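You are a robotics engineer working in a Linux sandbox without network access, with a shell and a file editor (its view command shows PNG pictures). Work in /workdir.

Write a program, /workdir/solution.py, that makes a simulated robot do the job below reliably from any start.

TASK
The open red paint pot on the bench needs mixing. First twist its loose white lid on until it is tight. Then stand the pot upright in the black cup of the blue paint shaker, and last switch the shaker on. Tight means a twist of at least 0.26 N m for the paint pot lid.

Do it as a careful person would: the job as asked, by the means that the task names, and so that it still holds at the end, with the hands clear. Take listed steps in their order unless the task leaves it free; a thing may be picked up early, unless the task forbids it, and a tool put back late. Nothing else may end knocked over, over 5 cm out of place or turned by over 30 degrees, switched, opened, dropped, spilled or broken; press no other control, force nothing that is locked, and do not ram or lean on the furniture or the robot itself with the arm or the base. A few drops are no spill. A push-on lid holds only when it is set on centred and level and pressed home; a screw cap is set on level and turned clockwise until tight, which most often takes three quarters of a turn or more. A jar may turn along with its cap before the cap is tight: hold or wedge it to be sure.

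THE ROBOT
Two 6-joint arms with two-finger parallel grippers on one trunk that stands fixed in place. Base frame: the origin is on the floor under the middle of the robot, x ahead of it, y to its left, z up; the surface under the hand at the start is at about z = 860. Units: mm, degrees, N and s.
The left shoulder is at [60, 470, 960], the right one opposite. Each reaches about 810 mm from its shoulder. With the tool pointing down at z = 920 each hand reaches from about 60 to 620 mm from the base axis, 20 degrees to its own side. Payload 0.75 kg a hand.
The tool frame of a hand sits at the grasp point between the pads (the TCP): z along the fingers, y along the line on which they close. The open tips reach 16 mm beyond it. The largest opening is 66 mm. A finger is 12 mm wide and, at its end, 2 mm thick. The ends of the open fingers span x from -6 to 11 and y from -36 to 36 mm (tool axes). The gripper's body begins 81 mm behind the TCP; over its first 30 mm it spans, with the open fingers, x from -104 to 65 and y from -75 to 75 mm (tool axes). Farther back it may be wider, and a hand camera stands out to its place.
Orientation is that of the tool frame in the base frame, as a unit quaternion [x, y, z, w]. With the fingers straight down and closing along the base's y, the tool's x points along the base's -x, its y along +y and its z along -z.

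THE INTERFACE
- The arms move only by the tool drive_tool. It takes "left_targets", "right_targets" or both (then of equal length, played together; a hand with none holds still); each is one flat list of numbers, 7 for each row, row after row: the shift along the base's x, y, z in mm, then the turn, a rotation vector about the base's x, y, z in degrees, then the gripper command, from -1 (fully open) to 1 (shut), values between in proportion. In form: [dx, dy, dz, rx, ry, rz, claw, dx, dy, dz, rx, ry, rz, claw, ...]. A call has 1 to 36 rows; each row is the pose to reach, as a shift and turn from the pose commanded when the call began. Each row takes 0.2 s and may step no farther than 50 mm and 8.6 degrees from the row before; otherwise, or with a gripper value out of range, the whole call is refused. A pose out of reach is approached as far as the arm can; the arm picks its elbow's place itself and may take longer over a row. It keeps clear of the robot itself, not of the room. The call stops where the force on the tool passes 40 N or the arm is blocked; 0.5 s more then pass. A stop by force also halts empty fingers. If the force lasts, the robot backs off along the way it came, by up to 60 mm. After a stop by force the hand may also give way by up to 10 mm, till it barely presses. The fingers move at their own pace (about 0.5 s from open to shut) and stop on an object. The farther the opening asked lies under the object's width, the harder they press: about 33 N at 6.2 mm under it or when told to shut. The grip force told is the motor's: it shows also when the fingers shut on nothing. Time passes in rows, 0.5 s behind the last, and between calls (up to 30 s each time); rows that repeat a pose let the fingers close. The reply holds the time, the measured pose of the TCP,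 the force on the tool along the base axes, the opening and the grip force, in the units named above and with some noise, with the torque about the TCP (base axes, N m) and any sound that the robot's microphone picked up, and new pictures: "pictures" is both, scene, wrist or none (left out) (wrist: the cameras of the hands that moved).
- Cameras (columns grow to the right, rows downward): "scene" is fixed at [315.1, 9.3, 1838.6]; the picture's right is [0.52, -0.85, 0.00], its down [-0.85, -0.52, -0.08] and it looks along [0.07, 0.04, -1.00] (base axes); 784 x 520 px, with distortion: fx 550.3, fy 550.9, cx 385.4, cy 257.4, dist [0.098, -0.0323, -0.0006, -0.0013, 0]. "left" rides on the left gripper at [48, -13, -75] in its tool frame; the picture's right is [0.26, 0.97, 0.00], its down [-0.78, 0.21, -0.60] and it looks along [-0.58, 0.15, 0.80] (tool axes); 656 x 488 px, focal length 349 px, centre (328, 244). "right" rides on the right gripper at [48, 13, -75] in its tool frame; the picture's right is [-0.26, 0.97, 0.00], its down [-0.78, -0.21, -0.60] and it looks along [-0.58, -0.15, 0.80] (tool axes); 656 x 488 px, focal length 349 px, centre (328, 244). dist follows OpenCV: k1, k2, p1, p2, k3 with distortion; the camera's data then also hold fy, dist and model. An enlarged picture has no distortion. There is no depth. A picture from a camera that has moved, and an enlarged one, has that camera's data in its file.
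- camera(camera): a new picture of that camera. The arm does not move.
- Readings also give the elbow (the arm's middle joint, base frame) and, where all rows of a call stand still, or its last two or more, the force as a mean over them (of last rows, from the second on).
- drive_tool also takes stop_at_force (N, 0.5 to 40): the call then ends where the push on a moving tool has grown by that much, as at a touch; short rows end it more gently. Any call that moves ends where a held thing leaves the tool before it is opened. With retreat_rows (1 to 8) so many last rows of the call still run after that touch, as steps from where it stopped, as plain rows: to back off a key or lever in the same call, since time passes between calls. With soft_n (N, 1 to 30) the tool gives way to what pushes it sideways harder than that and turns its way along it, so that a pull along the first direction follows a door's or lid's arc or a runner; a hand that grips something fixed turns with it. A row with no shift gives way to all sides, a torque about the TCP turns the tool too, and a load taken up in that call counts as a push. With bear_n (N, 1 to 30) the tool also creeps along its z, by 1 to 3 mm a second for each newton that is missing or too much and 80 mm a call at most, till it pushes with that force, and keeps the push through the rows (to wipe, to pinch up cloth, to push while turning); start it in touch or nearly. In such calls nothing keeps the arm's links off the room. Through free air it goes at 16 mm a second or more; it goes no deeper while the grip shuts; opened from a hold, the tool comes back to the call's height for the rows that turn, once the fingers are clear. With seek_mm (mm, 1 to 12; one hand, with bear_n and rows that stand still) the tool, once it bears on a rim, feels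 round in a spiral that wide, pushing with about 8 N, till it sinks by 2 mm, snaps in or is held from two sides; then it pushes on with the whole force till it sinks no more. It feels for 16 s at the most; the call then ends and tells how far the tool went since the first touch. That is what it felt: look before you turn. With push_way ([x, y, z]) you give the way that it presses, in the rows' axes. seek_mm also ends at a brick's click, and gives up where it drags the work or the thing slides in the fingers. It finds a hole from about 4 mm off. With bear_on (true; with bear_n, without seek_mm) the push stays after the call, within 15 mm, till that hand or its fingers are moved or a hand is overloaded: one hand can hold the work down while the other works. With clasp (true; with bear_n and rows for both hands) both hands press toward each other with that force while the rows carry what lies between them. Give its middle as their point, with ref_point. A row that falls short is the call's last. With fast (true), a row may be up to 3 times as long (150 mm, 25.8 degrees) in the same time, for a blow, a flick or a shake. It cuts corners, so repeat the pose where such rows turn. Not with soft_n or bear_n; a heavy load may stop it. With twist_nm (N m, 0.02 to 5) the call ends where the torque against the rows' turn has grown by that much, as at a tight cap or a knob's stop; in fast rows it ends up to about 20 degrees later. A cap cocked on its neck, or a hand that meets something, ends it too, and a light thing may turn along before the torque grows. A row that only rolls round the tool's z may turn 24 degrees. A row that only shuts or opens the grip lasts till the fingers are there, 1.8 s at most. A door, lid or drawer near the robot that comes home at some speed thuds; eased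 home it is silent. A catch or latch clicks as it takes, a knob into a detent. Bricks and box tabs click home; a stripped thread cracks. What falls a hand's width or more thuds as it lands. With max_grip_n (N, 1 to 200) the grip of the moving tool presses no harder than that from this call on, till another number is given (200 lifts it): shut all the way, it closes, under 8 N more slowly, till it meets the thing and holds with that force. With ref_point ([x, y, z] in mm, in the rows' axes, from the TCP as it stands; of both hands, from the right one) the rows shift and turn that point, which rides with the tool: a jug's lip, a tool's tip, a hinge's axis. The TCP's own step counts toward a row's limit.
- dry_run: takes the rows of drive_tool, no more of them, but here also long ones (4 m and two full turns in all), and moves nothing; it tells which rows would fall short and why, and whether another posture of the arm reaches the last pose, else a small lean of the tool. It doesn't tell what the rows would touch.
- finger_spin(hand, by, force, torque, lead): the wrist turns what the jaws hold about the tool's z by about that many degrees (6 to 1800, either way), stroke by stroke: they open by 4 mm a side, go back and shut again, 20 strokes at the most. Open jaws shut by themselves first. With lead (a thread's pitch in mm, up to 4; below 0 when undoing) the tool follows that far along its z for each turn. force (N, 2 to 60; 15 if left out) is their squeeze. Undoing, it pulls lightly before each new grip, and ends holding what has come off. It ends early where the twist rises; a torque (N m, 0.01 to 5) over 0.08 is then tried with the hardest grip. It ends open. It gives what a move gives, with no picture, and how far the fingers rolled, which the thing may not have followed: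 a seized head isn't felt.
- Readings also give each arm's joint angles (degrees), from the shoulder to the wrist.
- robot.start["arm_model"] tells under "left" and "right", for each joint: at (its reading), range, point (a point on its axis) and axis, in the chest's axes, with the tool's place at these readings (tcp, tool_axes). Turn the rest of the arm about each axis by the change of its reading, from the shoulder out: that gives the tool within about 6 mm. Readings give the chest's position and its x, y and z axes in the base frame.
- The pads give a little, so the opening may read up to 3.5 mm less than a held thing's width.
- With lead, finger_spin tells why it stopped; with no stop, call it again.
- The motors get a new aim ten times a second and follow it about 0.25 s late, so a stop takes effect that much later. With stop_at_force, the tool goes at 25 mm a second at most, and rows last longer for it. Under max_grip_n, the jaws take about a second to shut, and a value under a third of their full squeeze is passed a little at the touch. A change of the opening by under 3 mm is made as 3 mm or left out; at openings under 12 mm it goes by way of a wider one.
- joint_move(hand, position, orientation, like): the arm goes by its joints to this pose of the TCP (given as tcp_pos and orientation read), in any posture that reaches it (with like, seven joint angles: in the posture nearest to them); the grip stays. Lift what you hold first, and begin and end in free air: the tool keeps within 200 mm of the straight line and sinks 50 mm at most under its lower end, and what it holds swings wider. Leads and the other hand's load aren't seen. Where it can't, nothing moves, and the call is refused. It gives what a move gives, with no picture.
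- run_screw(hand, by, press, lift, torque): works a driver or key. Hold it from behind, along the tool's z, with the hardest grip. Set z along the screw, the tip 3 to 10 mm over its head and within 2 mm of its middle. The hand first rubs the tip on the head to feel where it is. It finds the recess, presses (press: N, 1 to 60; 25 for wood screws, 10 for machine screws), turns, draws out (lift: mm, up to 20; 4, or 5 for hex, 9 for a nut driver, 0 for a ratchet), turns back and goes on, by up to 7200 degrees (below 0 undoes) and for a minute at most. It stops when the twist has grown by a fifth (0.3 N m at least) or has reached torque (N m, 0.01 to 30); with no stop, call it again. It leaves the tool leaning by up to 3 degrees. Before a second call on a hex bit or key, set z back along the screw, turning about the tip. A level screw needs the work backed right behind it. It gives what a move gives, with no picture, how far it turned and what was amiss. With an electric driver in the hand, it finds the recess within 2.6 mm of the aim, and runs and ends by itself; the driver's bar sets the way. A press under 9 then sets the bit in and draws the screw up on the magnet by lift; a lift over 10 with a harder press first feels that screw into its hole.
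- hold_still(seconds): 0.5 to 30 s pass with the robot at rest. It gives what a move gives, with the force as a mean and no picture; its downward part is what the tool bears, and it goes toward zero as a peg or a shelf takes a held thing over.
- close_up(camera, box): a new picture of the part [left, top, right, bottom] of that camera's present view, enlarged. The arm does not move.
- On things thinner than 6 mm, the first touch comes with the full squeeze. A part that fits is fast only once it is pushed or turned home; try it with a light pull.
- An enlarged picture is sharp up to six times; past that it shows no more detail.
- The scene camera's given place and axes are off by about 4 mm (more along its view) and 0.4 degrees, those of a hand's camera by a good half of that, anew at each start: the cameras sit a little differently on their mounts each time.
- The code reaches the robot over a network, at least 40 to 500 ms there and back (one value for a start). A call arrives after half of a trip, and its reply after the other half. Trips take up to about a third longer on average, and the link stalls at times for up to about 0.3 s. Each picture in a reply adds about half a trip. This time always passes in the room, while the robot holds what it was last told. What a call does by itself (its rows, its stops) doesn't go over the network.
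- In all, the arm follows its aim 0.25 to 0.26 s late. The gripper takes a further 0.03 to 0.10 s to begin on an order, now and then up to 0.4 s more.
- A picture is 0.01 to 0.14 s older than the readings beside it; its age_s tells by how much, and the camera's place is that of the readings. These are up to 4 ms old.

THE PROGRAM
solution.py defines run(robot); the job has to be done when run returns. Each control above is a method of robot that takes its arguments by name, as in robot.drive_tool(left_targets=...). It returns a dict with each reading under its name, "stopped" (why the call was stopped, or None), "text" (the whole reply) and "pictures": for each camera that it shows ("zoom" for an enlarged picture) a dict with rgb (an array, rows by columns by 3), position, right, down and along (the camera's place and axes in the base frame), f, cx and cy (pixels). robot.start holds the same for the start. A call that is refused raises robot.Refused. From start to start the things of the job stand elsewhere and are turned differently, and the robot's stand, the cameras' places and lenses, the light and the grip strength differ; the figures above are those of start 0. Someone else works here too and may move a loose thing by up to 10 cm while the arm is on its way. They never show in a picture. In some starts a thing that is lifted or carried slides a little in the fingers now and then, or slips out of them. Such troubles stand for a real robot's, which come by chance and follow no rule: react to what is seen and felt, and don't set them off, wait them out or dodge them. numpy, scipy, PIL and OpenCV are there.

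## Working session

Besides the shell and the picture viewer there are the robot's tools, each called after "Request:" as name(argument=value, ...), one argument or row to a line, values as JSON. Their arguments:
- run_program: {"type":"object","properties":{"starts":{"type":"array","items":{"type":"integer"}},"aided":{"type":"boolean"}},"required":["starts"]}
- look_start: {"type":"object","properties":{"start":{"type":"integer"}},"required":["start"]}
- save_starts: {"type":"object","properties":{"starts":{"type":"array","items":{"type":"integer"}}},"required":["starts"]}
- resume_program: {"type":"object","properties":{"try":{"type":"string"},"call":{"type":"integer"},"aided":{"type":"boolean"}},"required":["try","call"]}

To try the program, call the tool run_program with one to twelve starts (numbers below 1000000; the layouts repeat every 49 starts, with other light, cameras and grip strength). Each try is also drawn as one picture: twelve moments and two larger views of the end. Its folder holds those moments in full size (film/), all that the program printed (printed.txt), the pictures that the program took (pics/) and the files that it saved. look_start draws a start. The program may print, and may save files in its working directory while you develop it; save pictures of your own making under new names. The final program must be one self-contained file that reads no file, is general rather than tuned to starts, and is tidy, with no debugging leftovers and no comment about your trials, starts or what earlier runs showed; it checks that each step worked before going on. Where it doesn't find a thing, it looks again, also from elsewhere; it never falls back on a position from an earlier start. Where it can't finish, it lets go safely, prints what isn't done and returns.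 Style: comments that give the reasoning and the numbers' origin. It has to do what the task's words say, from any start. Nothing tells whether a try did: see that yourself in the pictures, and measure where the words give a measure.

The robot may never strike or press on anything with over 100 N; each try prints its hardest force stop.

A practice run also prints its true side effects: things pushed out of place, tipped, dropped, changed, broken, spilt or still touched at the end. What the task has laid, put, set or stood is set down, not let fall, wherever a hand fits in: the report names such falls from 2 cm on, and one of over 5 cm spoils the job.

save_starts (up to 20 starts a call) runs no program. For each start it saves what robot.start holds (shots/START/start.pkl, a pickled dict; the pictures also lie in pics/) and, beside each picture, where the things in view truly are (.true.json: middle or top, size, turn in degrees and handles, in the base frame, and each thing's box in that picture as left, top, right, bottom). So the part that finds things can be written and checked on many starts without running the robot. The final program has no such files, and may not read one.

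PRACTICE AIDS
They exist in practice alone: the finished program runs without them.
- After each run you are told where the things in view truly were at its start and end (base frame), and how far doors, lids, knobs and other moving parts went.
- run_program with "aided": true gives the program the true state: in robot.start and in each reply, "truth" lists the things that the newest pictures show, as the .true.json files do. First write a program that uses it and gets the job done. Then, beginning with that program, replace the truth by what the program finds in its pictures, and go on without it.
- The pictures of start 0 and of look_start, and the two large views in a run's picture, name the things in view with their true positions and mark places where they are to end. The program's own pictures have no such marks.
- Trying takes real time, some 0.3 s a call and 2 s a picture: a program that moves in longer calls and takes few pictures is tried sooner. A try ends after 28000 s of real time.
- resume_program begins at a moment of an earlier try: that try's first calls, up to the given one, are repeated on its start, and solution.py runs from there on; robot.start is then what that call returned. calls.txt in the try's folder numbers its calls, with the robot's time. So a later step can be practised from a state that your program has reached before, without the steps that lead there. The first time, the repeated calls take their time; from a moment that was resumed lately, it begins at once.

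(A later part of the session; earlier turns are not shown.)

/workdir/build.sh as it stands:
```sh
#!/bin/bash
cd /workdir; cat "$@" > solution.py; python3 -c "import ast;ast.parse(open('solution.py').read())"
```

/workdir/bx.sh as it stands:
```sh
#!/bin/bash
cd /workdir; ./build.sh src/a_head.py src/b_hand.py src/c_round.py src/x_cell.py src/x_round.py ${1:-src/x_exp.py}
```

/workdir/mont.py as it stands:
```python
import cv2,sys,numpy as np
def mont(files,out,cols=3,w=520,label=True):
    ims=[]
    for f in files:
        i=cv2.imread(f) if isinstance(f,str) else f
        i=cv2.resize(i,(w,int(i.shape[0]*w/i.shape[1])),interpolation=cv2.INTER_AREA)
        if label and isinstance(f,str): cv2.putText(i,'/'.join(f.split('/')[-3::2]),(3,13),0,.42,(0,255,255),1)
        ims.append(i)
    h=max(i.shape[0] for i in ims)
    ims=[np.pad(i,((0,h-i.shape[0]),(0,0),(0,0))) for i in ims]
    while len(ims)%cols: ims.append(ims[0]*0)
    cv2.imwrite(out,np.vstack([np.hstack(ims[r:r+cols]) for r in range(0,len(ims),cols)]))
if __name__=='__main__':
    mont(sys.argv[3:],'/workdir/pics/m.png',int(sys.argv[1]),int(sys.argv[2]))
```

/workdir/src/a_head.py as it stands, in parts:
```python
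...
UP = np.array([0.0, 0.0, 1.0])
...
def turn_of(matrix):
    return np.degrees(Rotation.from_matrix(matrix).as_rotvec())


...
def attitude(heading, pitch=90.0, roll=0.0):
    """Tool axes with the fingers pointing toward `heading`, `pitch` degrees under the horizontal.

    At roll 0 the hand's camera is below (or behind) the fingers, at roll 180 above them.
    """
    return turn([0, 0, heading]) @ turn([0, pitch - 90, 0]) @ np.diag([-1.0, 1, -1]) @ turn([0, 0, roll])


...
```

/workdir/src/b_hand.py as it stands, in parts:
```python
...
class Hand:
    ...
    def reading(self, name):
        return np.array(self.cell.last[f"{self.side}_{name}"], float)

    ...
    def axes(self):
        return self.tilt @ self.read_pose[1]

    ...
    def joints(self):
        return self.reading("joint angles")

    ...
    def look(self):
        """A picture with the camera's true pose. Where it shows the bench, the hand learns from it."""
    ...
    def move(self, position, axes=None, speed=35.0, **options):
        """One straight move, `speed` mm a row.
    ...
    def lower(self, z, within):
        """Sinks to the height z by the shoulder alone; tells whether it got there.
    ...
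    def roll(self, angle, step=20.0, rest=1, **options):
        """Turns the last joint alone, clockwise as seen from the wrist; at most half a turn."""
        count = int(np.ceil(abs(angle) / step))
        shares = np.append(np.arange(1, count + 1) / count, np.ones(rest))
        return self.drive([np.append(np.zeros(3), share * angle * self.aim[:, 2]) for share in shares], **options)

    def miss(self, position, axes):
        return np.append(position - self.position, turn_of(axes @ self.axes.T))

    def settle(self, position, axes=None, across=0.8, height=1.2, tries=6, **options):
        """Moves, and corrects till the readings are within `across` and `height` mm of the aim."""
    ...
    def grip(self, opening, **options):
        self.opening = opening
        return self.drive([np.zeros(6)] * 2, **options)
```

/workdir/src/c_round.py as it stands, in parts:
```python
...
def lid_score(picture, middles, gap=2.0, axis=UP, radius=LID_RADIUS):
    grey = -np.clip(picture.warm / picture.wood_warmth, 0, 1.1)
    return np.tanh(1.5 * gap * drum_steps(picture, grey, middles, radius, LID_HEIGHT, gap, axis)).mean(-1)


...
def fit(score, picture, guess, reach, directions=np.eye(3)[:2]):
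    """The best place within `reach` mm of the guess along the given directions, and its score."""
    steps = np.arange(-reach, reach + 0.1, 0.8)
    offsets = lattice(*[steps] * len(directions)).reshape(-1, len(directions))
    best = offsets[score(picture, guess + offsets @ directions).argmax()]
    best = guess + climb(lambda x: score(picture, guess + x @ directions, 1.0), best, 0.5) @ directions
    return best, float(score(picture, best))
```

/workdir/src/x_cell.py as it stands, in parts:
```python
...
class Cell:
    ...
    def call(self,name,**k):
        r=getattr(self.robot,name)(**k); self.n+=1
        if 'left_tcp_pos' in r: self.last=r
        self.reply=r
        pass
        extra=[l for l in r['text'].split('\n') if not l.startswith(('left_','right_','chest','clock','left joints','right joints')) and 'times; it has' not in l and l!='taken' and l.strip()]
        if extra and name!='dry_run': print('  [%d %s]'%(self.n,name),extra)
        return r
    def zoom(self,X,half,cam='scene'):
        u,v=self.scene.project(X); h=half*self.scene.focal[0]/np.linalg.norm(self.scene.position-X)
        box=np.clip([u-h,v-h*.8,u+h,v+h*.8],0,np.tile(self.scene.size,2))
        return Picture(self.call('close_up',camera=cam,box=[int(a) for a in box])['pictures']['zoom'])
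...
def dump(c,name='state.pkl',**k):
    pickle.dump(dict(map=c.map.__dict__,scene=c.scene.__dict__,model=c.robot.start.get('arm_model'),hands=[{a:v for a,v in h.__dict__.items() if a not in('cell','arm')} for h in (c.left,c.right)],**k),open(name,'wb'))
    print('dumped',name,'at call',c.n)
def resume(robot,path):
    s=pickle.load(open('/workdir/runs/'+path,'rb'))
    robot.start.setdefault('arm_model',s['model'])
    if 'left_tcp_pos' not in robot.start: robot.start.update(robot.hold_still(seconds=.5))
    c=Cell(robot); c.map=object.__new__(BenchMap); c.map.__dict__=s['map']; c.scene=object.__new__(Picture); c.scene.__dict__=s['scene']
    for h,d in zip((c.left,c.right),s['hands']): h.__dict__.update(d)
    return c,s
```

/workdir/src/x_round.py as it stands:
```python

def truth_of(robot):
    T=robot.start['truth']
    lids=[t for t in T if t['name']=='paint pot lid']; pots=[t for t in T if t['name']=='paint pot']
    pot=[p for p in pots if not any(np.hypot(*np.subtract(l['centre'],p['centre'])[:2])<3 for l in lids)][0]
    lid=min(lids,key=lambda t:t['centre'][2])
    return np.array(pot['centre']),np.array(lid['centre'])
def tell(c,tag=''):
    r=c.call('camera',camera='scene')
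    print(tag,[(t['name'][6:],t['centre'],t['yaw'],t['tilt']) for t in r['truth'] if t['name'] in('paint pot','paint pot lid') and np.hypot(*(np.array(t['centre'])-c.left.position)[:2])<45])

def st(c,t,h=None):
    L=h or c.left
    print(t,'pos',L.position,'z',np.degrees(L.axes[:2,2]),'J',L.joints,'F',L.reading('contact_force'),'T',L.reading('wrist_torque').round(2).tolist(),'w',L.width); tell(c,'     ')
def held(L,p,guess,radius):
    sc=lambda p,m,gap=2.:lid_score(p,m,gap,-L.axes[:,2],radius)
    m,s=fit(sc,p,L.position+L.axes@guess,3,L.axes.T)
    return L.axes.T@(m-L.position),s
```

Request:
run_program(
  starts=[0],
  aided=true,
)

```text
start 0: the program ran to its end; ended at 79 s after 58 calls; force stops 0; side effects: paint/cap is still touched; picture: runs/021_start0/film.png
truly, at the start (base frame, mm): paint pot middle [321.0, 74.0, 882.0], turned -69.0 degrees; paint shaker cup seat top [608.0, 30.0, 930.0], turned -90.0 degrees; paint shaker mode switch middle [530.0, 2.0, 887.0], turned to -0.0 degrees (shut 0.0, open 40.0); paint pot lid middle [332.0, -10.0, 903.0], turned -60.0 degrees; unpainted cat figure middle [350.0, -120.0, 892.0], turned -80.0 degrees; paint pot middle [332.0, -10.0, 882.0], turned -60.0 degrees; unpainted owl figure middle [380.0, 300.0, 894.0], turned -90.0 degrees; paint pot lid middle [397.0, 80.0, 903.0], turned -85.0 degrees; paint pot middle [397.0, 80.0, 882.0], turned -85.0 degrees; paint pot lid middle [450.0, 200.0, 866.0], turned 180.0 degrees; ultrasonic cleaner start key middle [546.0, 195.0, 902.0], slid to -0.0 (shut 0.0, open 3.0); plinth middle [370.0, 450.0, 871.0], turned -90.0 degrees; paint shaker cup middle [608.0, 30.0, 933.0], slid to -0.0 (shut 0.0, open 4.0); paint shaker middle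 [600.0, 30.0, 890.0], turned -90.0 degrees; cleaner tank middle [665.0, 250.0, 955.0], turned -180.0 degrees; ultrasonic cleaner middle [650.0, 250.0, 895.0], turned -90.0 degrees
truly, at the end (base frame, mm): paint pot middle [339.0, 142.0, 1051.0], turned 138.0 degrees; paint shaker cup seat top [608.0, 30.0, 930.0], turned -90.0 degrees; paint shaker mode switch middle [530.0, 2.0, 887.0], turned to -0.0 degrees (shut 0.0, open 40.0); paint pot lid middle [339.0, 141.0, 1074.0], turned -25.0 degrees; paint pot lid middle [332.0, -10.0, 903.0], turned -60.0 degrees; paint pot lid middle [397.0, 80.0, 903.0], turned -85.0 degrees; paint pot middle [332.0, -10.0, 882.0], turned -60.0 degrees; paint pot middle [397.0, 80.0, 882.0], turned -85.0 degrees; unpainted cat figure middle [350.0, -120.0, 892.0], turned -80.0 degrees; unpainted owl figure middle [380.0, 300.0, 894.0], turned -90.0 degrees; ultrasonic cleaner start key middle [546.0, 195.0, 902.0], slid to -0.0 (shut 0.0, open 3.0); paint shaker cup middle [608.0, 30.0, 933.0], slid to -0.0 (shut 0.0, open 4.0); paint shaker middle [600.0, 30.0, 890.0], turned -90.0 degrees; cleaner tank middle [665.0, 250.0, 955.0], turned -180.0 degrees; plinth middle [370.0, 450.0, 871.0], turned -90.0 degrees; ultrasonic cleaner middle [650.0, 250.0, 895.0], turned -90.0 degrees
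truly, parts that move: paint shaker mode switch turns from 0 (shut) to 40 (open) degrees: -0 at the start, -0 to -0 on the way, -0 at the end; ultrasonic cleaner start key slides from 0 (shut) to 3 (open) mm: -0 at the start, -0 to -0 on the way, -0 at the end; paint shaker cup slides from 0 (shut) to 4 (open) mm: -0 at the start, -0 to -0 on the way, -0 at the end; bench drill quill slides from 0 (shut) to 56 (open) mm: 0 at the start, 0 to 0 on the way, 0 at the end; bench drill chuck turns from 0 (shut) to 360 (open) degrees: -0 at the start, -0 to -0 on the way, -0 at the end; spray booth fan switch turns from 0 (shut) to 40 (open) degrees: -0 at the start, -0 to -0 on the way, -0 at the end; bench drill bit slides from 0 (shut) to 14 (open) mm: -0 at the start, -0 to -0 on the way, -0 at the end; figure bench second top drawer slides from 0 (shut) to 400 (open) mm: 0 at the start, 0 to 0 on the way, 0 at the end
mount 0.93761295 [ 47.2  -7.7 -75.7]
mount 0.9189696 [ 50.9  14.2 -76.4]
lid [449.6 198.6 866.5] 0.9699678421020508 [450. 200. 866.]
lid [449.5 198.8 866.5] 0.956611692905426
grip pos [449.1 198.5 876.5] z [-0.3  0.1] J [ 33.3  29.3   0.   83.1   2.8  69.  -25.7] F [ 4.4 -3.7  0.1] T [0.1, 0.01, -0.01] w 28.5
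      [('pot lid', [449.0, 200.0, 867.0], 180.0, 0)]
off [-0.   0.3 10.2] 14.641492512939315 True
pot [321.1  73.  904. ] 0.9651200175285339 [321.  74. 882.] [-0.1  0.6 12.2]
4
hover pos [321.2  72.9 928.5] z [ 0.1 -0.1] J [ 55.2  25.4   0.   79.2   2.6  76.3 -14.7] F [ 0.8 -3.6 -0.5] T [-0.06, 0.04, 0.0] w 28.3
      [('pot', [321.0, 74.0, 882.0], -69.0, 0), ('pot lid', [321.0, 74.0, 916.0], 165.0, 2)]
True 3 [-0.3  1.   0.3]
down pos [320.6  73.7 919. ] z [-0.7  0.9] J [ 55.2  26.6   0.   79.2   2.6  76.3 -14.7] F [-9.9 13.4  1.4] T [-0.33, -0.21, 0.01] w 28.3
      [('pot', [321.0, 75.0, 882.0], -69.0, 1), ('pot lid', [321.0, 75.0, 906.0], 165.0, 1)]
turn pos [322.5  75.1 918.7] z [-0.2  2. ] J [  55.3   27.     0.    78.6    1.6   77.2 -163.5] F [-8.5 14.7 -0.1] T [-0.4, -0.35, 0.12] w 28.3
      [('pot', [321.0, 79.0, 883.0], 179.0, 3), ('pot lid', [322.0, 78.0, 906.0], 15.0, 3)]
lift pos [320.6  74.  928.7] z [-0.9  1.3] J [  55.2   26.4    0.    77.6    2.6   78.6 -164.6] F [ 2.7 -4.8 -3.8] T [-0.17, -0.2, 0.03] w 28.3
      [('pot', [319.0, 77.0, 893.0], 178.0, 3), ('pot lid', [320.0, 77.0, 916.0], 15.0, 3)]
meet pos [ 340.   139.9 1086.3] z [-0.1  0.2] J [ 48.3  15.6   0.   63.8   2.5 101.8 149.1] F [ 10.  -10.2   6. ] T [0.14, 0.28, -0.06] w 28.3
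      [('pot', [339.0, 142.0, 1051.0], 138.0, 2), ('pot lid', [340.0, 141.0, 1074.0], -25.0, 2)]
dumped s2.pkl at call 55
[ 53.4  16.7   0.  111.3 141.   45.3  29.7] 0.02853020894384483
[ 53.2  17.    0.  111.3 140.5  45.4  29.5] [-0.9  0.6  2.4  0.4  0.3 -0.1]
True [ 9.6 -4.7  3.7] [ 0.9 -1.7 -1.3]
dumped s3.pkl at call 58
```

```bash
cd /workdir; d=$(ls -d runs/* | tail -1); cat $d/printed.txt | cut -c1-220; tail -5 $d/calls.txt; python3 mont.py 2 800 $(ls $d/pics/*left.png | tail -2) $(ls $d/pics/*right.png | tail -1) $(ls $d/pics/*scene.png | tail -1)
```

```text
mount 0.93761295 [ 47.2  -7.7 -75.7]
mount 0.9189696 [ 50.9  14.2 -76.4]
lid [449.6 198.6 866.5] 0.9699678421020508 [450. 200. 866.]
lid [449.5 198.8 866.5] 0.956611692905426
grip pos [449.1 198.5 876.5] z [-0.3  0.1] J [ 33.3  29.3   0.   83.1   2.8  69.  -25.7] F [ 4.4 -3.7  0.1] T [0.1, 0.01, -0.01] w 28.5
      [('pot lid', [449.0, 200.0, 867.0], 180.0, 0)]
off [-0.   0.3 10.2] 14.641492512939315 True
pot [321.1  73.  904. ] 0.9651200175285339 [321.  74. 882.] [-0.1  0.6 12.2]
4
hover pos [321.2  72.9 928.5] z [ 0.1 -0.1] J [ 55.2  25.4   0.   79.2   2.6  76.3 -14.7] F [ 0.8 -3.6 -0.5] T [-0.06, 0.04, 0.0] w 28.3
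      [('pot', [321.0, 74.0, 882.0], -69.0, 0), ('pot lid', [321.0, 74.0, 916.0], 165.0, 2)]
True 3 [-0.3  1.   0.3]
down pos [320.6  73.7 919. ] z [-0.7  0.9] J [ 55.2  26.6   0.   79.2   2.6  76.3 -14.7] F [-9.9 13.4  1.4] T [-0.33, -0.21, 0.01] w 28.3
      [('pot', [321.0, 75.0, 882.0], -69.0, 1), ('pot lid', [321.0, 75.0, 906.0], 165.0, 1)]
turn pos [322.5  75.1 918.7] z [-0.2  2. ] J [  55.3   27.     0.    78.6    1.6   77.2 -163.5] F [-8.5 14.7 -0.1] T [-0.4, -0.35, 0.12] w 28.3
      [('pot', [321.0, 79.0, 883.0], 179.0, 3), ('pot lid', [322.0, 78.0, 906.0], 15.0, 3)]
lift pos [320.6  74.  928.7] z [-0.9  1.3] J [  55.2   26.4    0.    77.6    2.6   78.6 -164.6] F [ 2.7 -4.8 -3.8] T [-0.17, -0.2, 0.03] w 28.3
      [('pot', [319.0, 77.0, 893.0], 178.0, 3), ('pot lid', [320.0, 77.0, 916.0], 15.0, 3)]
meet pos [ 340.   139.9 1086.3] z [-0.1  0.2] J [ 48.3  15.6   0.   63.8   2.5 101.8 149.1] F [ 10.  -10.2   6. ] T [0.14, 0.28, -0.06] w 28.3
      [('pot', [339.0, 142.0, 1051.0], 138.0, 2), ('pot lid', [340.0, 141.0, 1074.0], -25.0, 2)]
dumped s2.pkl at call 55
[ 53.4  16.7   0.  111.3 141.   45.3  29.7] 0.02853020894384483
[ 53.2  17.    0.  111.3 140.5  45.4  29.5] [-0.9  0.6  2.4  0.4  0.3 -0.1]
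True [ 9.6 -4.7  3.7] [ 0.9 -1.7 -1.3]
dumped s3.pkl at call 58
54 74.7 s drive_tool
55 74.7 s camera
56 78.3 s joint_move
57 78.3 s camera
58 78.8 s camera
```

View /workdir/pics/m.png

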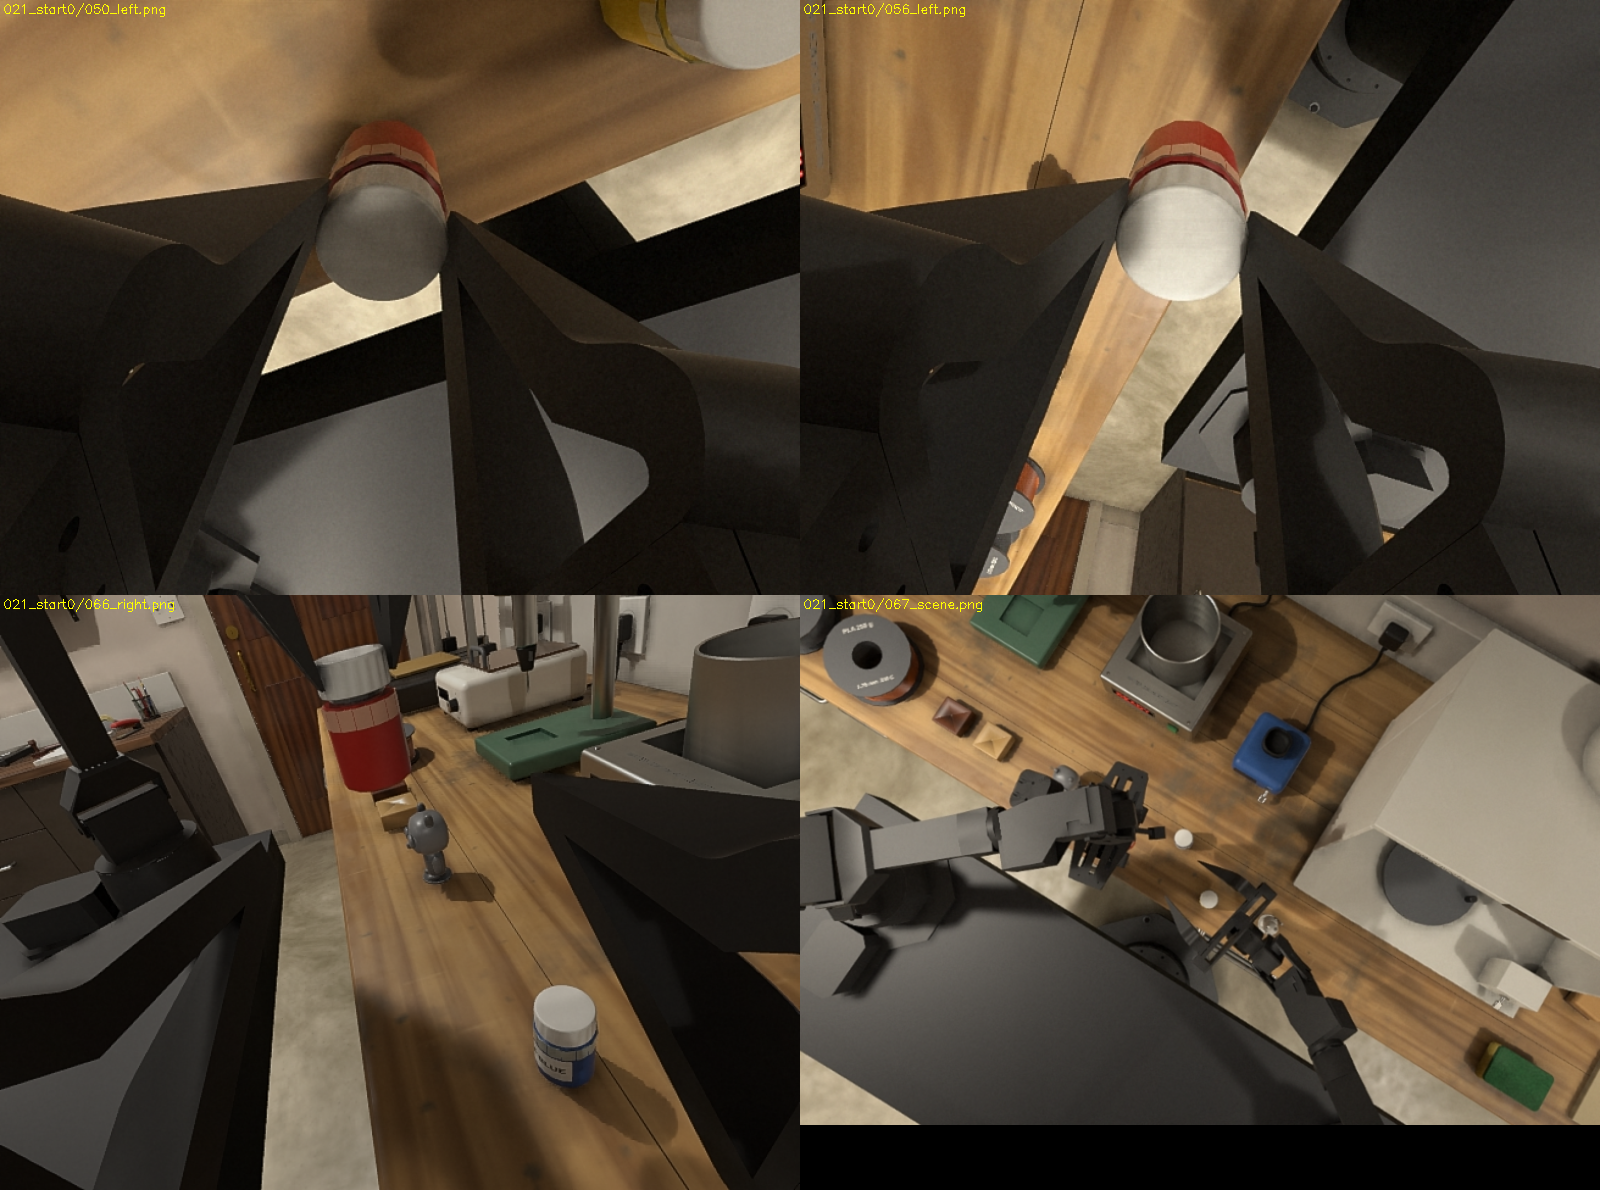

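```bash
cd /workdir; cat > src/x_exp.py <<'EOF'
def run(robot):
    c,s=resume(robot,'021_start0/s3.pkl'); L,R=c.left,c.right; off=s['off']; rad=s['rad']; D=s['D']; M=s['M']
    A=attitude(80,0,180)
    lid=L.position+L.axes@off
    G=lid-[0,0,32]-4*A[:,2]
    R.move(G-55*A[:,2],A); R.look(); print(R.fresh,R.shift,turn_of(R.tilt))
    R.settle(G-55*A[:,2],A,across=1.5,height=2)
    R.settle(G,A,across=1,height=1.5,speed=15); R.look(); print(R.fresh,R.shift,turn_of(R.tilt),R.miss(G,A)); st(c,'before')
    R.grip(0); st(c,'gripped'); print(R.width,R.reading('contact_force'),R.position)
    L.grip(46); p=L.look(); st(c,'open'); print(held(L,p,off,rad)); R.look()
    dump(c,'s4.pkl',off=off,rad=rad,D=D,M=M)
    o,_=held(L,p,off,rad); lid=L.position+L.axes@o
    L.settle(lid+[0,0,10.5],D,across=.7); L.grip(0); st(c,'regrip')
    for i in range(14):
        r=L.roll(22,step=11,twist_nm=.33); st(c,'turn'); print('    R',R.reading('wrist_torque').round(2).tolist(),R.position)
        if r: break
    R.look()
    dump(c,'s5.pkl',off=off,rad=rad,D=D,M=M)
EOF
./bx.sh
```

```text
(no output)
```

Request:
resume_program(
  try="021_start0",
  call=58,
  aided=true,
)

```text
start 0: the program ran to its end; ended at 123 s after 54 calls; force stops 0; side effects: paint is still touched; paint/cap is still touched; picture: runs/022_start0/film.png
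truly, at the start (base frame, mm): paint pot middle [321.0, 74.0, 882.0], turned -69.0 degrees; paint shaker cup seat top [608.0, 30.0, 930.0], turned -90.0 degrees; paint shaker mode switch middle [530.0, 2.0, 887.0], turned to -0.0 degrees (shut 0.0, open 40.0); paint pot lid middle [332.0, -10.0, 903.0], turned -60.0 degrees; unpainted cat figure middle [350.0, -120.0, 892.0], turned -80.0 degrees; paint pot middle [332.0, -10.0, 882.0], turned -60.0 degrees; unpainted owl figure middle [380.0, 300.0, 894.0], turned -90.0 degrees; paint pot lid middle [397.0, 80.0, 903.0], turned -85.0 degrees; paint pot middle [397.0, 80.0, 882.0], turned -85.0 degrees; paint pot lid middle [450.0, 200.0, 866.0], turned 180.0 degrees; ultrasonic cleaner start key middle [546.0, 195.0, 902.0], slid to -0.0 (shut 0.0, open 3.0); plinth middle [370.0, 450.0, 871.0], turned -90.0 degrees; paint shaker cup middle [608.0, 30.0, 933.0], slid to -0.0 (shut 0.0, open 4.0); paint shaker middle [600.0, 30.0, 890.0], turned -90.0 degrees; cleaner tank middle [665.0, 250.0, 955.0], turned -180.0 degrees; ultrasonic cleaner middle [650.0, 250.0, 895.0], turned -90.0 degrees
truly, at the end (base frame, mm): paint pot middle [327.0, 146.0, 1058.0], turned 134.0 degrees; paint shaker cup seat top [608.0, 30.0, 930.0], turned -90.0 degrees; paint shaker mode switch middle [530.0, 2.0, 887.0], turned to -0.0 degrees (shut 0.0, open 40.0); paint pot lid middle [327.0, 147.0, 1079.0], turned 105.0 degrees; paint pot lid middle [397.0, 80.0, 903.0], turned -85.0 degrees; paint pot middle [397.0, 80.0, 882.0], turned -85.0 degrees; unpainted owl figure middle [380.0, 300.0, 894.0], turned -90.0 degrees; ultrasonic cleaner start key middle [546.0, 195.0, 902.0], slid to -0.0 (shut 0.0, open 3.0); unpainted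 cat figure middle [350.0, -120.0, 892.0], turned -80.0 degrees; paint shaker cup middle [608.0, 30.0, 933.0], slid to -0.0 (shut 0.0, open 4.0); paint shaker middle [600.0, 30.0, 890.0], turned -90.0 degrees; plinth middle [370.0, 450.0, 871.0], turned -90.0 degrees; cleaner tank middle [665.0, 250.0, 955.0], turned -180.0 degrees; ultrasonic cleaner middle [650.0, 250.0, 895.0], turned -90.0 degrees; plinth middle [370.0, 530.0, 871.0], turned -90.0 degrees
truly, parts that move: paint shaker mode switch turns from 0 (shut) to 40 (open) degrees: -0 at the start, -0 to -0 on the way, -0 at the end; ultrasonic cleaner start key slides from 0 (shut) to 3 (open) mm: -0 at the start, -0 to -0 on the way, -0 at the end; paint shaker cup slides from 0 (shut) to 4 (open) mm: -0 at the start, -0 to -0 on the way, -0 at the end; bench drill quill slides from 0 (shut) to 56 (open) mm: 0 at the start, 0 to 0 on the way, 0 at the end; bench drill chuck turns from 0 (shut) to 360 (open) degrees: -0 at the start, -0 to -0 on the way, -0 at the end; spray booth fan switch turns from 0 (shut) to 40 (open) degrees: -0 at the start, -0 to -0 on the way, -0 at the end; figure bench second top drawer slides from 0 (shut) to 400 (open) mm: 0 at the start, 0 to 0 on the way, 0 at the end
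0.06] w 28.1
      [('pot', [339.0, 142.0, 1055.0], 138.0, 1), ('pot lid', [339.0, 141.0, 1077.0], -157.0, 0)]
    R [-0.2, -0.05, -0.04] [ 338.   134.2 1044.1]
turn pos [ 339.3  141.7 1084.4] z [-0.5 -1. ] J [ 47.9  14.7   0.   65.5   3.4 100.5  -4.5] F [ 2.1 -0.1 -0.2] T [0.14, -0.18, 0.13] w 28.1
      [('pot', [339.0, 142.0, 1055.0], 138.0, 1), ('pot lid', [339.0, 141.0, 1077.0], -179.0, 0)]
    R [-0.22, -0.08, -0.05] [ 337.6  134.3 1044.5]
turn pos [ 338.8  142.2 1084.9] z [-0.8 -0.8] J [ 47.8  14.7   0.   65.5   3.5 100.8 -26.4] F [-6.3  6.8 -5.6] T [-0.23, -0.37, 0.25] w 27.9
      [('pot', [338.0, 142.0, 1055.0], 138.0, 0), ('pot lid', [338.0, 142.0, 1077.0], 159.0, 0)]
    R [-0.28, -0.08, -0.22] [ 336.9  134.6 1044.8]
turn pos [ 338.5  142.5 1085.3] z [-0.8 -0.8] J [ 47.8  14.7   0.   65.4   3.5 101.  -48.2] F [-9.3 10.6 -9. ] T [-0.18, -0.4, 0.26] w 27.9
      [('pot', [337.0, 142.0, 1056.0], 138.0, 1), ('pot lid', [338.0, 142.0, 1078.0], 137.0, 0)]
    R [-0.37, -0.02, -0.31] [ 336.2  134.8 1045.7]
turn pos [ 338.8  142.8 1085.7] z [-0.7 -0.7] J [ 47.8  14.7   0.   65.3   3.4 101.  -69.5] F [-10.2  11.6  -7.5] T [-0.21, -0.32, 0.49] w 27.9
      [('pot', [338.0, 142.0, 1057.0], 137.0, 1), ('pot lid', [338.0, 143.0, 1078.0], 115.0, 1)]
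    R [-0.15, -0.11, -0.41] [ 336.3  134.7 1046.1]
turn pos [ 340.5  144.3 1086.1] z [-0.4 -0.4] J [ 47.7  14.7   0.   65.2   2.9 101.1 -92. ] F [1.4 1.  0.2] T [0.02, -0.15, 0.33] w 27.9
      [('pot', [337.0, 142.0, 1057.0], 133.0, 1), ('pot lid', [337.0, 143.0, 1078.0], 105.0, 1)]
    R [0.1, 0.0, -0.27] [ 336.   134.9 1046.2]
turn pos [ 342.7  146.2 1086.3] z [-0.1 -0.1] J [  47.5   14.7    0.    65.1    2.5  101.1 -114.2] F [-8.6 13.7 -7.2] T [-0.14, -0.4, 0.22] w 26.0
      [('pot', [334.0, 144.0, 1057.0], 133.0, 1), ('pot lid', [334.0, 144.0, 1079.0], 105.0, 1)]
    R [-0.08, 0.0, -0.26] [ 332.7  136.4 1046.7]
turn pos [ 339.8  143.5 1089. ] z [ 0.  -0.3] J [  48.    14.7    0.    64.7    2.7  101.4 -135.9] F [2.6 0.4 0.3] T [0.13, 0.22, 0.25] w 27.4
      [('pot', [333.0, 144.0, 1058.0], 133.0, 1), ('pot lid', [333.0, 144.0, 1079.0], 105.0, 1)]
    R [0.2, -0.15, -0.1] [ 332.2  136.5 1046.8]
turn pos [ 338.2  141.4 1088.6] z [-0.1 -0.6] J [  48.2   14.8    0.    64.7    2.9  101.2 -157.8] F [ 0.6 -0.6 -1.6] T [0.27, 0.12, 0.22] w 23.8
      [('pot', [327.0, 146.0, 1058.0], 134.0, 1), ('pot lid', [327.0, 147.0, 1079.0], 105.0, 1)]
    R [-0.04, -0.04, -0.07] [ 326.5  138.6 1047. ]
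dumped s5.pkl at call 54
```

```bash
cd /workdir; d=$(ls -d runs/* | tail -1); head -40 $d/printed.txt | cut -c1-220; python3 mont.py 3 640 $(ls $d/pics/*left.png | tail -1) $(ls $d/pics/*right.png | tail -4)
```

```text
True [ 9.3 -4.4  3.4] [ 0.9 -1.8 -1.1]
True [ 9.2 -4.7  4.1] [ 0.8 -1.5 -1. ] [ 0.5  1.1 -0.1  0.3 -0.2 -0. ]
before pos [ 339.3  140.1 1087.6] z [ 0.2 -0.1] J [ 48.4  15.3   0.   64.    2.4 101.6 149.2] F [ 3.8 -4.4  0.9] T [0.02, 0.1, -0.04] w 28.3
      [('pot', [339.0, 142.0, 1052.0], 138.0, 1), ('pot lid', [339.0, 142.0, 1076.0], -25.0, 1)]
gripped pos [ 339.   140.1 1087.8] z [ 0.2 -0.1] J [ 48.4  15.3   0.   64.    2.4 101.6 149.2] F [ 3.2 -4.3  1.4] T [0.1, 0.07, -0.03] w 28.3
      [('pot', [339.0, 142.0, 1052.0], 138.0, 1), ('pot lid', [339.0, 141.0, 1076.0], -25.0, 1)]
30.2 [2.6 3.6 1. ] [ 337.3  134.7 1041.7]
open pos [ 338.7  140.6 1088.4] z [-0.1 -0.1] J [ 48.4  15.3   0.   63.9   2.6 101.9 149.2] F [-6.6  6.8 -9.4] T [-0.31, -0.38, 0.01] w 46.3
      [('pot', [339.0, 142.0, 1052.0], 138.0, 1), ('pot lid', [339.0, 141.0, 1076.0], -25.0, 1)]
(array([ 0.2,  0.1, 14.2]), 0.7665824294090271)
dumped s4.pkl at call 19
regrip pos [ 338.9  141.  1084.6] z [-0.1 -0.1] J [ 48.3  15.    0.   65.1   2.6 100.9 149.3] F [ 1.6 -0.3  0.2] T [-0.3, -0.39, 0.02] w 28.1
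      [('pot', [338.0, 142.0, 1054.0], 138.0, 2), ('pot lid', [338.0, 141.0, 1077.0], -25.0, 2)]
turn pos [ 338.7  140.9 1084.6] z [-0.1 -0.1] J [ 48.4  15.    0.   65.1   2.6 100.9 127.7] F [ 3.8 -4.3  0.8] T [0.02, 0.27, 0.05] w 28.1
      [('pot', [338.0, 142.0, 1054.0], 138.0, 1), ('pot lid', [338.0, 141.0, 1077.0], -47.0, 1)]
    R [0.0, -0.11, -0.05] [ 337.   134.8 1043.4]
turn pos [ 338.7  140.9 1084.6] z [-0.1 -0.3] J [ 48.4  15.    0.   65.2   2.6 100.8 105.7] F [ 8.2 -8.7  5.9] T [0.33, 0.33, 0.04] w 28.1
      [('pot', [338.0, 142.0, 1054.0], 138.0, 1), ('pot lid', [338.0, 141.0, 1077.0], -69.0, 1)]
    R [-0.03, -0.09, -0.04] [ 337.3  134.7 1043.6]
turn pos [ 339.2  140.8 1084.6] z [-0.2 -0.4] J [ 48.2  14.9   0.   65.2   2.9 100.7  83.3] F [-1.2  0.1  0.4] T [0.18, 0.02, 0.11] w 28.1
      [('pot', [339.0, 142.0, 1054.0], 138.0, 1), ('pot lid', [339.0, 141.0, 1077.0], -91.0, 1)]
    R [-0.19, -0.2, 0.01] [ 337.8  134.4 1043.8]
turn pos [ 339.3  141.  1084.4] z [-0.2 -0.5] J [ 48.2  14.9   0.   65.2   2.8 100.6  61.6] F [ 1.2 -0.3 -0.1] T [-0.16, -0.09, 0.08] w 28.1
      [('pot', [339.0, 141.0, 1054.0], 138.0, 1), ('pot lid', [339.0, 141.0, 1077.0], -113.0, 1)]
    R [-0.22, -0.19, -0.04] [ 338.1  134.2 1043.9]
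turn pos [ 339.5  141.2 1084.1] z [-0.1 -0.8] J [ 48.   14.8   0.   65.5   3.  100.3  39.6] F [ 11.8 -11.5   8.5] T [0.33, 0.26, 0.07] w 28.1
      [('pot', [339.0, 141.0, 1054.0], 138.0, 0), ('pot lid', [339.0, 141.0, 1077.0], -135.0, 0)]
    R [-0.08, -0.11, -0.02] [ 338.3  134.1 1043.9]
turn pos [ 339.3  141.4 1084.2] z [-0.4 -0.8] J [ 47.9  14.8   0.   65.5   3.2 100.4  17.4] F [ 5.7 -4.6  1.6] T [0.25, -0.05, 0.06] w 28.1
      [('pot', [339.0, 142.0, 1055.0], 138.0, 1), ('pot lid', [339.0, 141.0, 1077.0], -157.0, 0)]
    R [-0.2, -0.05, -0.04] [ 338.   134.2 1044.1]
turn pos [ 339.3  141.7 1084.4] z [-0.5 -1. ] J [ 47.9  14.7   0.   65.5   3.4 100.5  -4.5] F [ 2.1 -0.1 -0.2] T [0.14, -0.18, 0.13] w 28.1
      [('pot', [339.0, 142.0, 1055.0], 138.0, 1), ('pot lid', [339.0, 141.0, 1077.0], -179.0, 0)]
    R [-0.22, -0.08, -0.05] [ 337.6  134.3 1044.5]
turn pos [ 338.8  142.2 1084.9] z [-0.8 -0.8] J [ 47.8  14.7   0.   65.5   3.5 100.8 -26.4] F [-6.3  6.8 -5.6] T [-0.23, -0.37, 0.25] w 27.9
      [('pot', [338.0, 142.0, 1055.0], 138.0, 0), ('pot lid', [338.0, 142.0, 1077.0], 159.0, 0)]
    R [-0.28, -0.08, -0.22] [ 336.9  134.6 1044.8]
turn pos [ 338.5  142.5 1085.3] z [-0.8 -0.8] J [ 47.8  14.7   0.   65.4   3.5 101.  -48.2] F [-9.3 10.6 -9. ] T [-0.18, -0.4, 0.26] w 27.9
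      [('pot', [337.0, 142.0, 1056.0], 138.0, 1), ('pot lid', [338.0, 142.0, 1078.0], 137.0, 0)]
    R [-0.37, -0.02, -0.31] [ 336.2  134.8 1045.7]
```

View /workdir/pics/m.png

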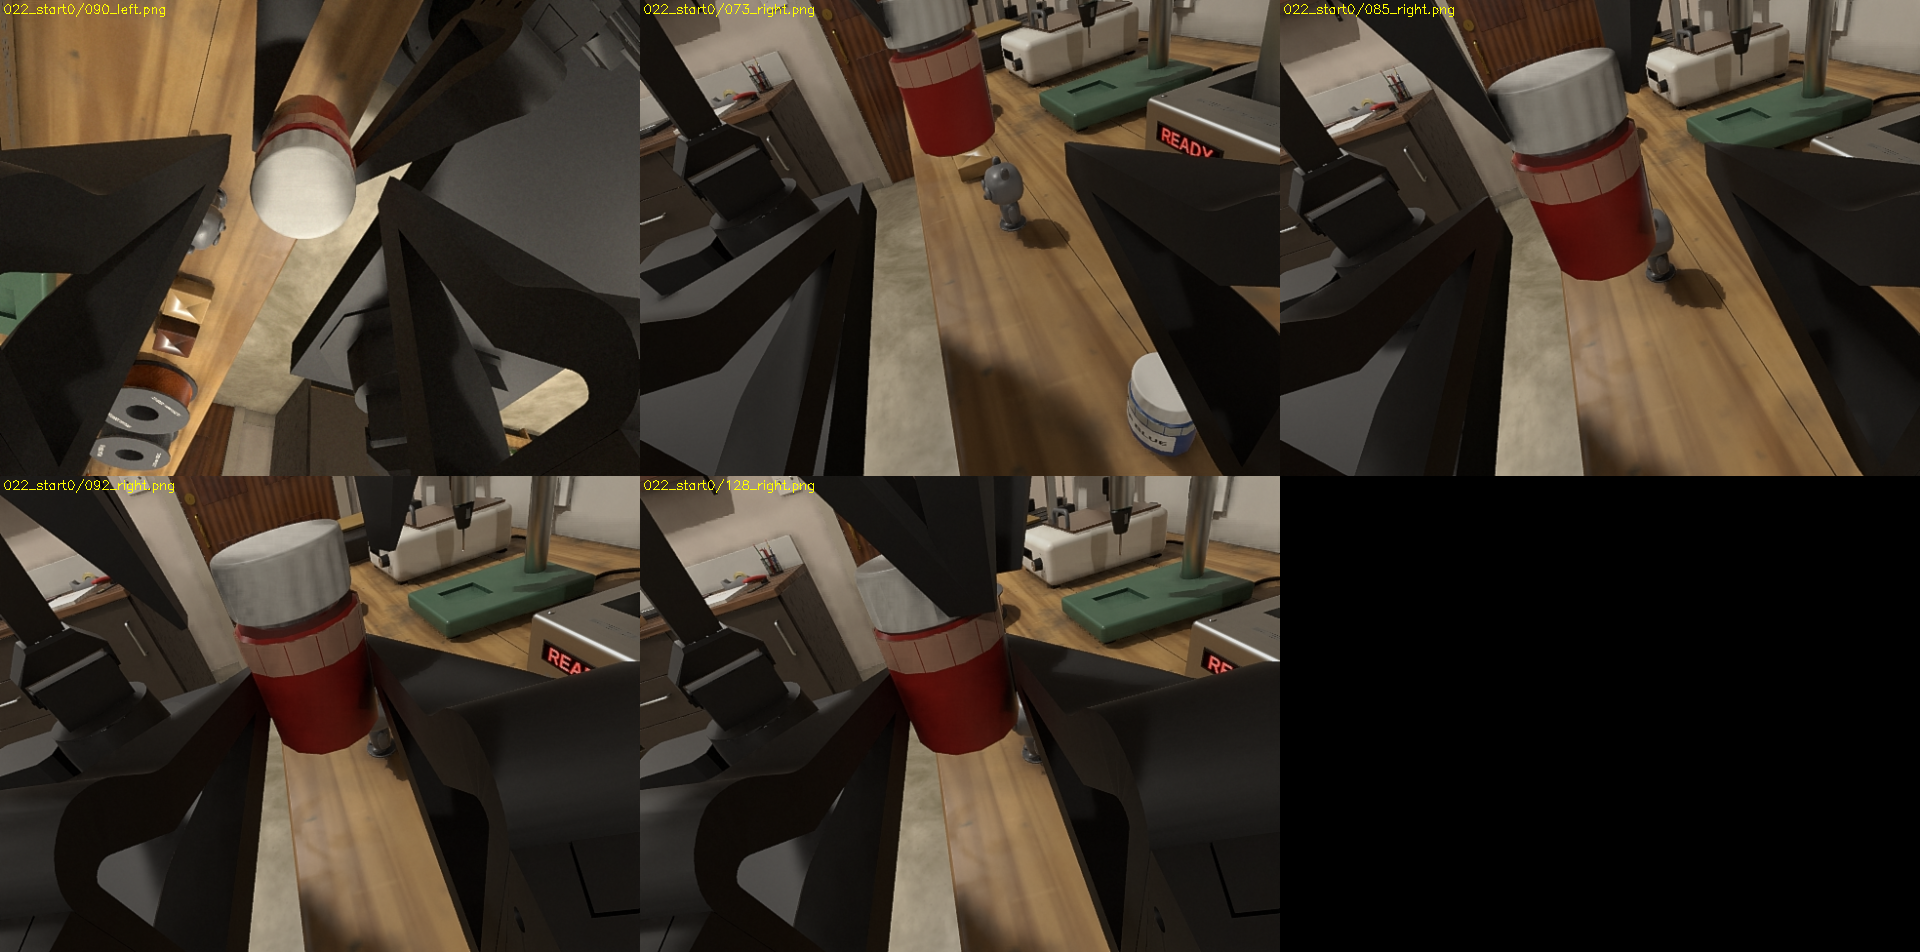

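```bash
cd /workdir; sed -n '56,80p' runs/022_start0/calls.txt | tr '\n' ';'; cat > src/x_exp.py <<'EOF'
def run(robot):
    c,s=resume(robot,'022_start0/s4.pkl'); L,R=c.left,c.right; off=s['off']; rad=s['rad']; D=s['D']; M=s['M']
    p=L.look(); o,_=held(L,p,off,rad); lid=L.position+L.axes@o
    L.settle(lid+[0,0,10.5],D,across=.7); L.grip(0)
    def tq():
        a=-L.reading('wrist_torque')@L.axes[:,2]; b=-R.reading('wrist_torque')[2]; return round(float(a),2),round(float(b),2)
    def rel():
        r=c.call('camera',camera='scene'); y=[t['yaw'] for t in r['truth'] if t['name'] in('paint pot','paint pot lid') and t['centre'][2]>1000]; return y
    L.roll(110); 
    for i in range(20):
        L.roll(8,rest=3); a=tq(); c.call('hold_still',seconds=1); b=tq(); print(round(L.joints[6]),a,b,L.width,rel() if i%3==0 else '')
        if b[0]>.42: break
    print(rel())
    L.grip(46); print('open',tq(),rel())
    dump(c,'s5.pkl',off=off,rad=rad,D=D,M=M)
    L.grip(0)
    for i in range(8):
        L.roll(-4,rest=3); print(round(L.joints[6]),tq(),rel())
EOF
./bx.sh
```

```text
56 78.3 s joint_move;57 78.3 s camera;58 78.8 s camera;59 80.5 s drive_tool;60 80.5 s camera;61 82.2 s drive_tool;62 83.5 s drive_tool;63 84.9 s drive_tool;64 86.3 s drive_tool;65 88.2 s drive_tool;66 89.6 s drive_tool;67 91.0 s drive_tool;68 92.3 s drive_tool;69 93.7 s drive_tool;70 93.7 s camera;71 94.1 s camera;72 95.5 s drive_tool;73 95.5 s camera;74 96.7 s drive_tool;75 96.8 s camera;76 97.0 s camera;77 97.2 s camera;78 99.2 s drive_tool;79 100.5 s drive_tool;80 101.9 s drive_tool;
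```

Request:
resume_program(
  try="022_start0",
  call=77,
  aided=true,
)

```text
start 0: the program ran to its end; ended at 160 s after 59 calls; force stops 0; side effects: paint is still touched; paint/cap is still touched; picture: runs/023_start0/film.png
truly, at the start (base frame, mm): paint pot middle [321.0, 74.0, 882.0], turned -69.0 degrees; paint shaker cup seat top [608.0, 30.0, 930.0], turned -90.0 degrees; paint shaker mode switch middle [530.0, 2.0, 887.0], turned to -0.0 degrees (shut 0.0, open 40.0); paint pot lid middle [332.0, -10.0, 903.0], turned -60.0 degrees; unpainted cat figure middle [350.0, -120.0, 892.0], turned -80.0 degrees; paint pot middle [332.0, -10.0, 882.0], turned -60.0 degrees; unpainted owl figure middle [380.0, 300.0, 894.0], turned -90.0 degrees; paint pot lid middle [397.0, 80.0, 903.0], turned -85.0 degrees; paint pot middle [397.0, 80.0, 882.0], turned -85.0 degrees; paint pot lid middle [450.0, 200.0, 866.0], turned 180.0 degrees; ultrasonic cleaner start key middle [546.0, 195.0, 902.0], slid to -0.0 (shut 0.0, open 3.0); plinth middle [370.0, 450.0, 871.0], turned -90.0 degrees; paint shaker cup middle [608.0, 30.0, 933.0], slid to -0.0 (shut 0.0, open 4.0); paint shaker middle [600.0, 30.0, 890.0], turned -90.0 degrees; cleaner tank middle [665.0, 250.0, 955.0], turned -180.0 degrees; ultrasonic cleaner middle [650.0, 250.0, 895.0], turned -90.0 degrees
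truly, at the end (base frame, mm): paint pot middle [337.0, 142.0, 1060.0], turned 138.0 degrees; paint shaker cup seat top [608.0, 30.0, 930.0], turned -90.0 degrees; paint shaker mode switch middle [530.0, 2.0, 887.0], turned to -0.0 degrees (shut 0.0, open 40.0); paint pot lid middle [337.0, 142.0, 1081.0], turned 141.0 degrees; paint pot lid middle [397.0, 80.0, 903.0], turned -85.0 degrees; paint pot middle [397.0, 80.0, 882.0], turned -85.0 degrees; unpainted owl figure middle [380.0, 300.0, 894.0], turned -90.0 degrees; ultrasonic cleaner start key middle [546.0, 195.0, 902.0], slid to -0.0 (shut 0.0, open 3.0); unpainted cat figure middle [350.0, -120.0, 892.0], turned -80.0 degrees; paint shaker cup middle [608.0, 30.0, 933.0], slid to -0.0 (shut 0.0, open 4.0); paint shaker middle [600.0, 30.0, 890.0], turned -90.0 degrees; plinth middle [370.0, 450.0, 871.0], turned -90.0 degrees; cleaner tank middle [665.0, 250.0, 955.0], turned -180.0 degrees; ultrasonic cleaner middle [650.0, 250.0, 895.0], turned -90.0 degrees; plinth middle [370.0, 530.0, 871.0], turned -90.0 degrees
truly, parts that move: paint shaker mode switch turns from 0 (shut) to 40 (open) degrees: -0 at the start, -0 to -0 on the way, -0 at the end; ultrasonic cleaner start key slides from 0 (shut) to 3 (open) mm: -0 at the start, -0 to -0 on the way, -0 at the end; paint shaker cup slides from 0 (shut) to 4 (open) mm: -0 at the start, -0 to -0 on the way, -0 at the end
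32 (0.07, 0.04) (0.06, 0.01) 28.1 [138.0, -143.0]
24 (0.09, 0.04) (0.06, 0.03) 28.1 
15 (0.09, 0.03) (0.07, -0.0) 28.1 
7 (0.07, 0.04) (0.08, 0.05) 28.1 [138.0, -167.0]
-1 (0.07, 0.07) (0.08, 0.07) 28.1 
-9 (0.1, 0.12) (0.1, 0.07) 28.1 
-17 (0.1, 0.1) (0.07, -0.01) 28.1 [138.0, 169.0]
-25 (0.11, 0.08) (0.06, -0.01) 28.1 
-33 (0.05, 0.08) (0.04, 0.09) 27.9 
-40 (0.14, 0.05) (0.14, 0.09) 27.9 [138.0, 145.0]
-48 (0.1, 0.14) (0.13, 0.1) 27.9 
-56 (0.1, 0.06) (0.14, 0.07) 27.9 
-64 (0.32, 0.21) (0.3, 0.18) 27.9 [138.0, 121.0]
-71 (0.44, 0.35) (0.43, 0.27) 27.9 
[138.0, 114.0]
open (0.05, -0.03) [138.0, 115.0]
dumped s5.pkl at call 42
-70 (-0.19, -0.05) [138.0, 115.0]
-66 (-0.38, -0.2) [138.0, 115.0]
-62 (-0.33, -0.19) [138.0, 120.0]
-58 (-0.17, -0.14) [138.0, 124.0]
-53 (-0.12, -0.09) [138.0, 128.0]
-49 (-0.1, -0.05) [138.0, 133.0]
-45 (-0.11, -0.09) [138.0, 136.0]
-41 (-0.1, -0.05) [138.0, 141.0]
```

```bash
cd /workdir; cat > src/x_exp.py <<'EOF'
def run(robot):
    c,s=resume(robot,'023_start0/s5.pkl'); L,R=c.left,c.right; off=s['off']; rad=s['rad']; D=s['D']; M=s['M']
    def lidat(p,guess): 
        return fit(lambda p,m,gap=2.:lid_score(p,m,gap,UP,rad),p,guess,5,np.eye(3))
    p=L.look(); lid,sc=lidat(p,L.position-[0,0,10]); print(lid,sc,L.fresh)
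    B=attitude(-35,35,180); seat=np.array([3.5,0,6.])
    L.move(lid+[0,0,30],attitude(-35,90,180)); print(L.joints)
    L.move(lid+[0,0,15]-B@seat,B); print(L.joints,L.miss(lid+[0,0,15]-B@seat,B))
    p=L.look(); lid,sc=lidat(p,lid); print(lid,sc,L.fresh,L.shift,turn_of(L.tilt))
    L.settle(lid-B@seat,B,speed=10); p=L.look(); lid,sc=lidat(p,lid); print(lid,sc,L.fresh,L.axes.T@(lid-L.position)); st(c,'regrip')
    L.grip(0); st(c,'shut'); R.look(); R.grip(66); A=R.axes; R.move(R.position-110*A[:,2],speed=20); st(c,'free'); R.look()
    p=L.look(); lid,sc=lidat(p,lid); off=L.axes.T@(lid-L.position); print(lid,sc,L.fresh,off)
    dump(c,'s6.pkl',off=off,rad=rad)
    cup=np.array([608,29,930.]); B=attitude(-24,35,180)
    T=cup+[0,0,42.7]-B@off
    L.move(T+[-45,20,35],B); p=L.look(); print(L.joints,L.fresh,L.shift,turn_of(L.tilt)); st(c,'near')
    c.zoom(cup,90)
    L.settle(T+[0,0,26],B); p=L.look(); print(L.joints,L.fresh,L.shift,turn_of(L.tilt)); st(c,'over')
    dump(c,'s7.pkl',off=off,rad=rad)
    L.settle(T+[0,0,22],B,height=2); print(L.lower(T[2]+2,1)); st(c,'in'); L.look()
    L.grip(50); st(c,'let go'); L.move(L.position-B[:,2]*60,speed=15); st(c,'away'); L.look()
    c.zoom(cup,90); print([t for t in c.call('camera',camera='scene')['truth'] if 'cup' in t['name'] or t.get('centre',[0])[0]>590 and 'pot' in t['name']])
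    dump(c,'s8.pkl',off=off,rad=rad)
EOF
./bx.sh
```

```text
(no output)
```

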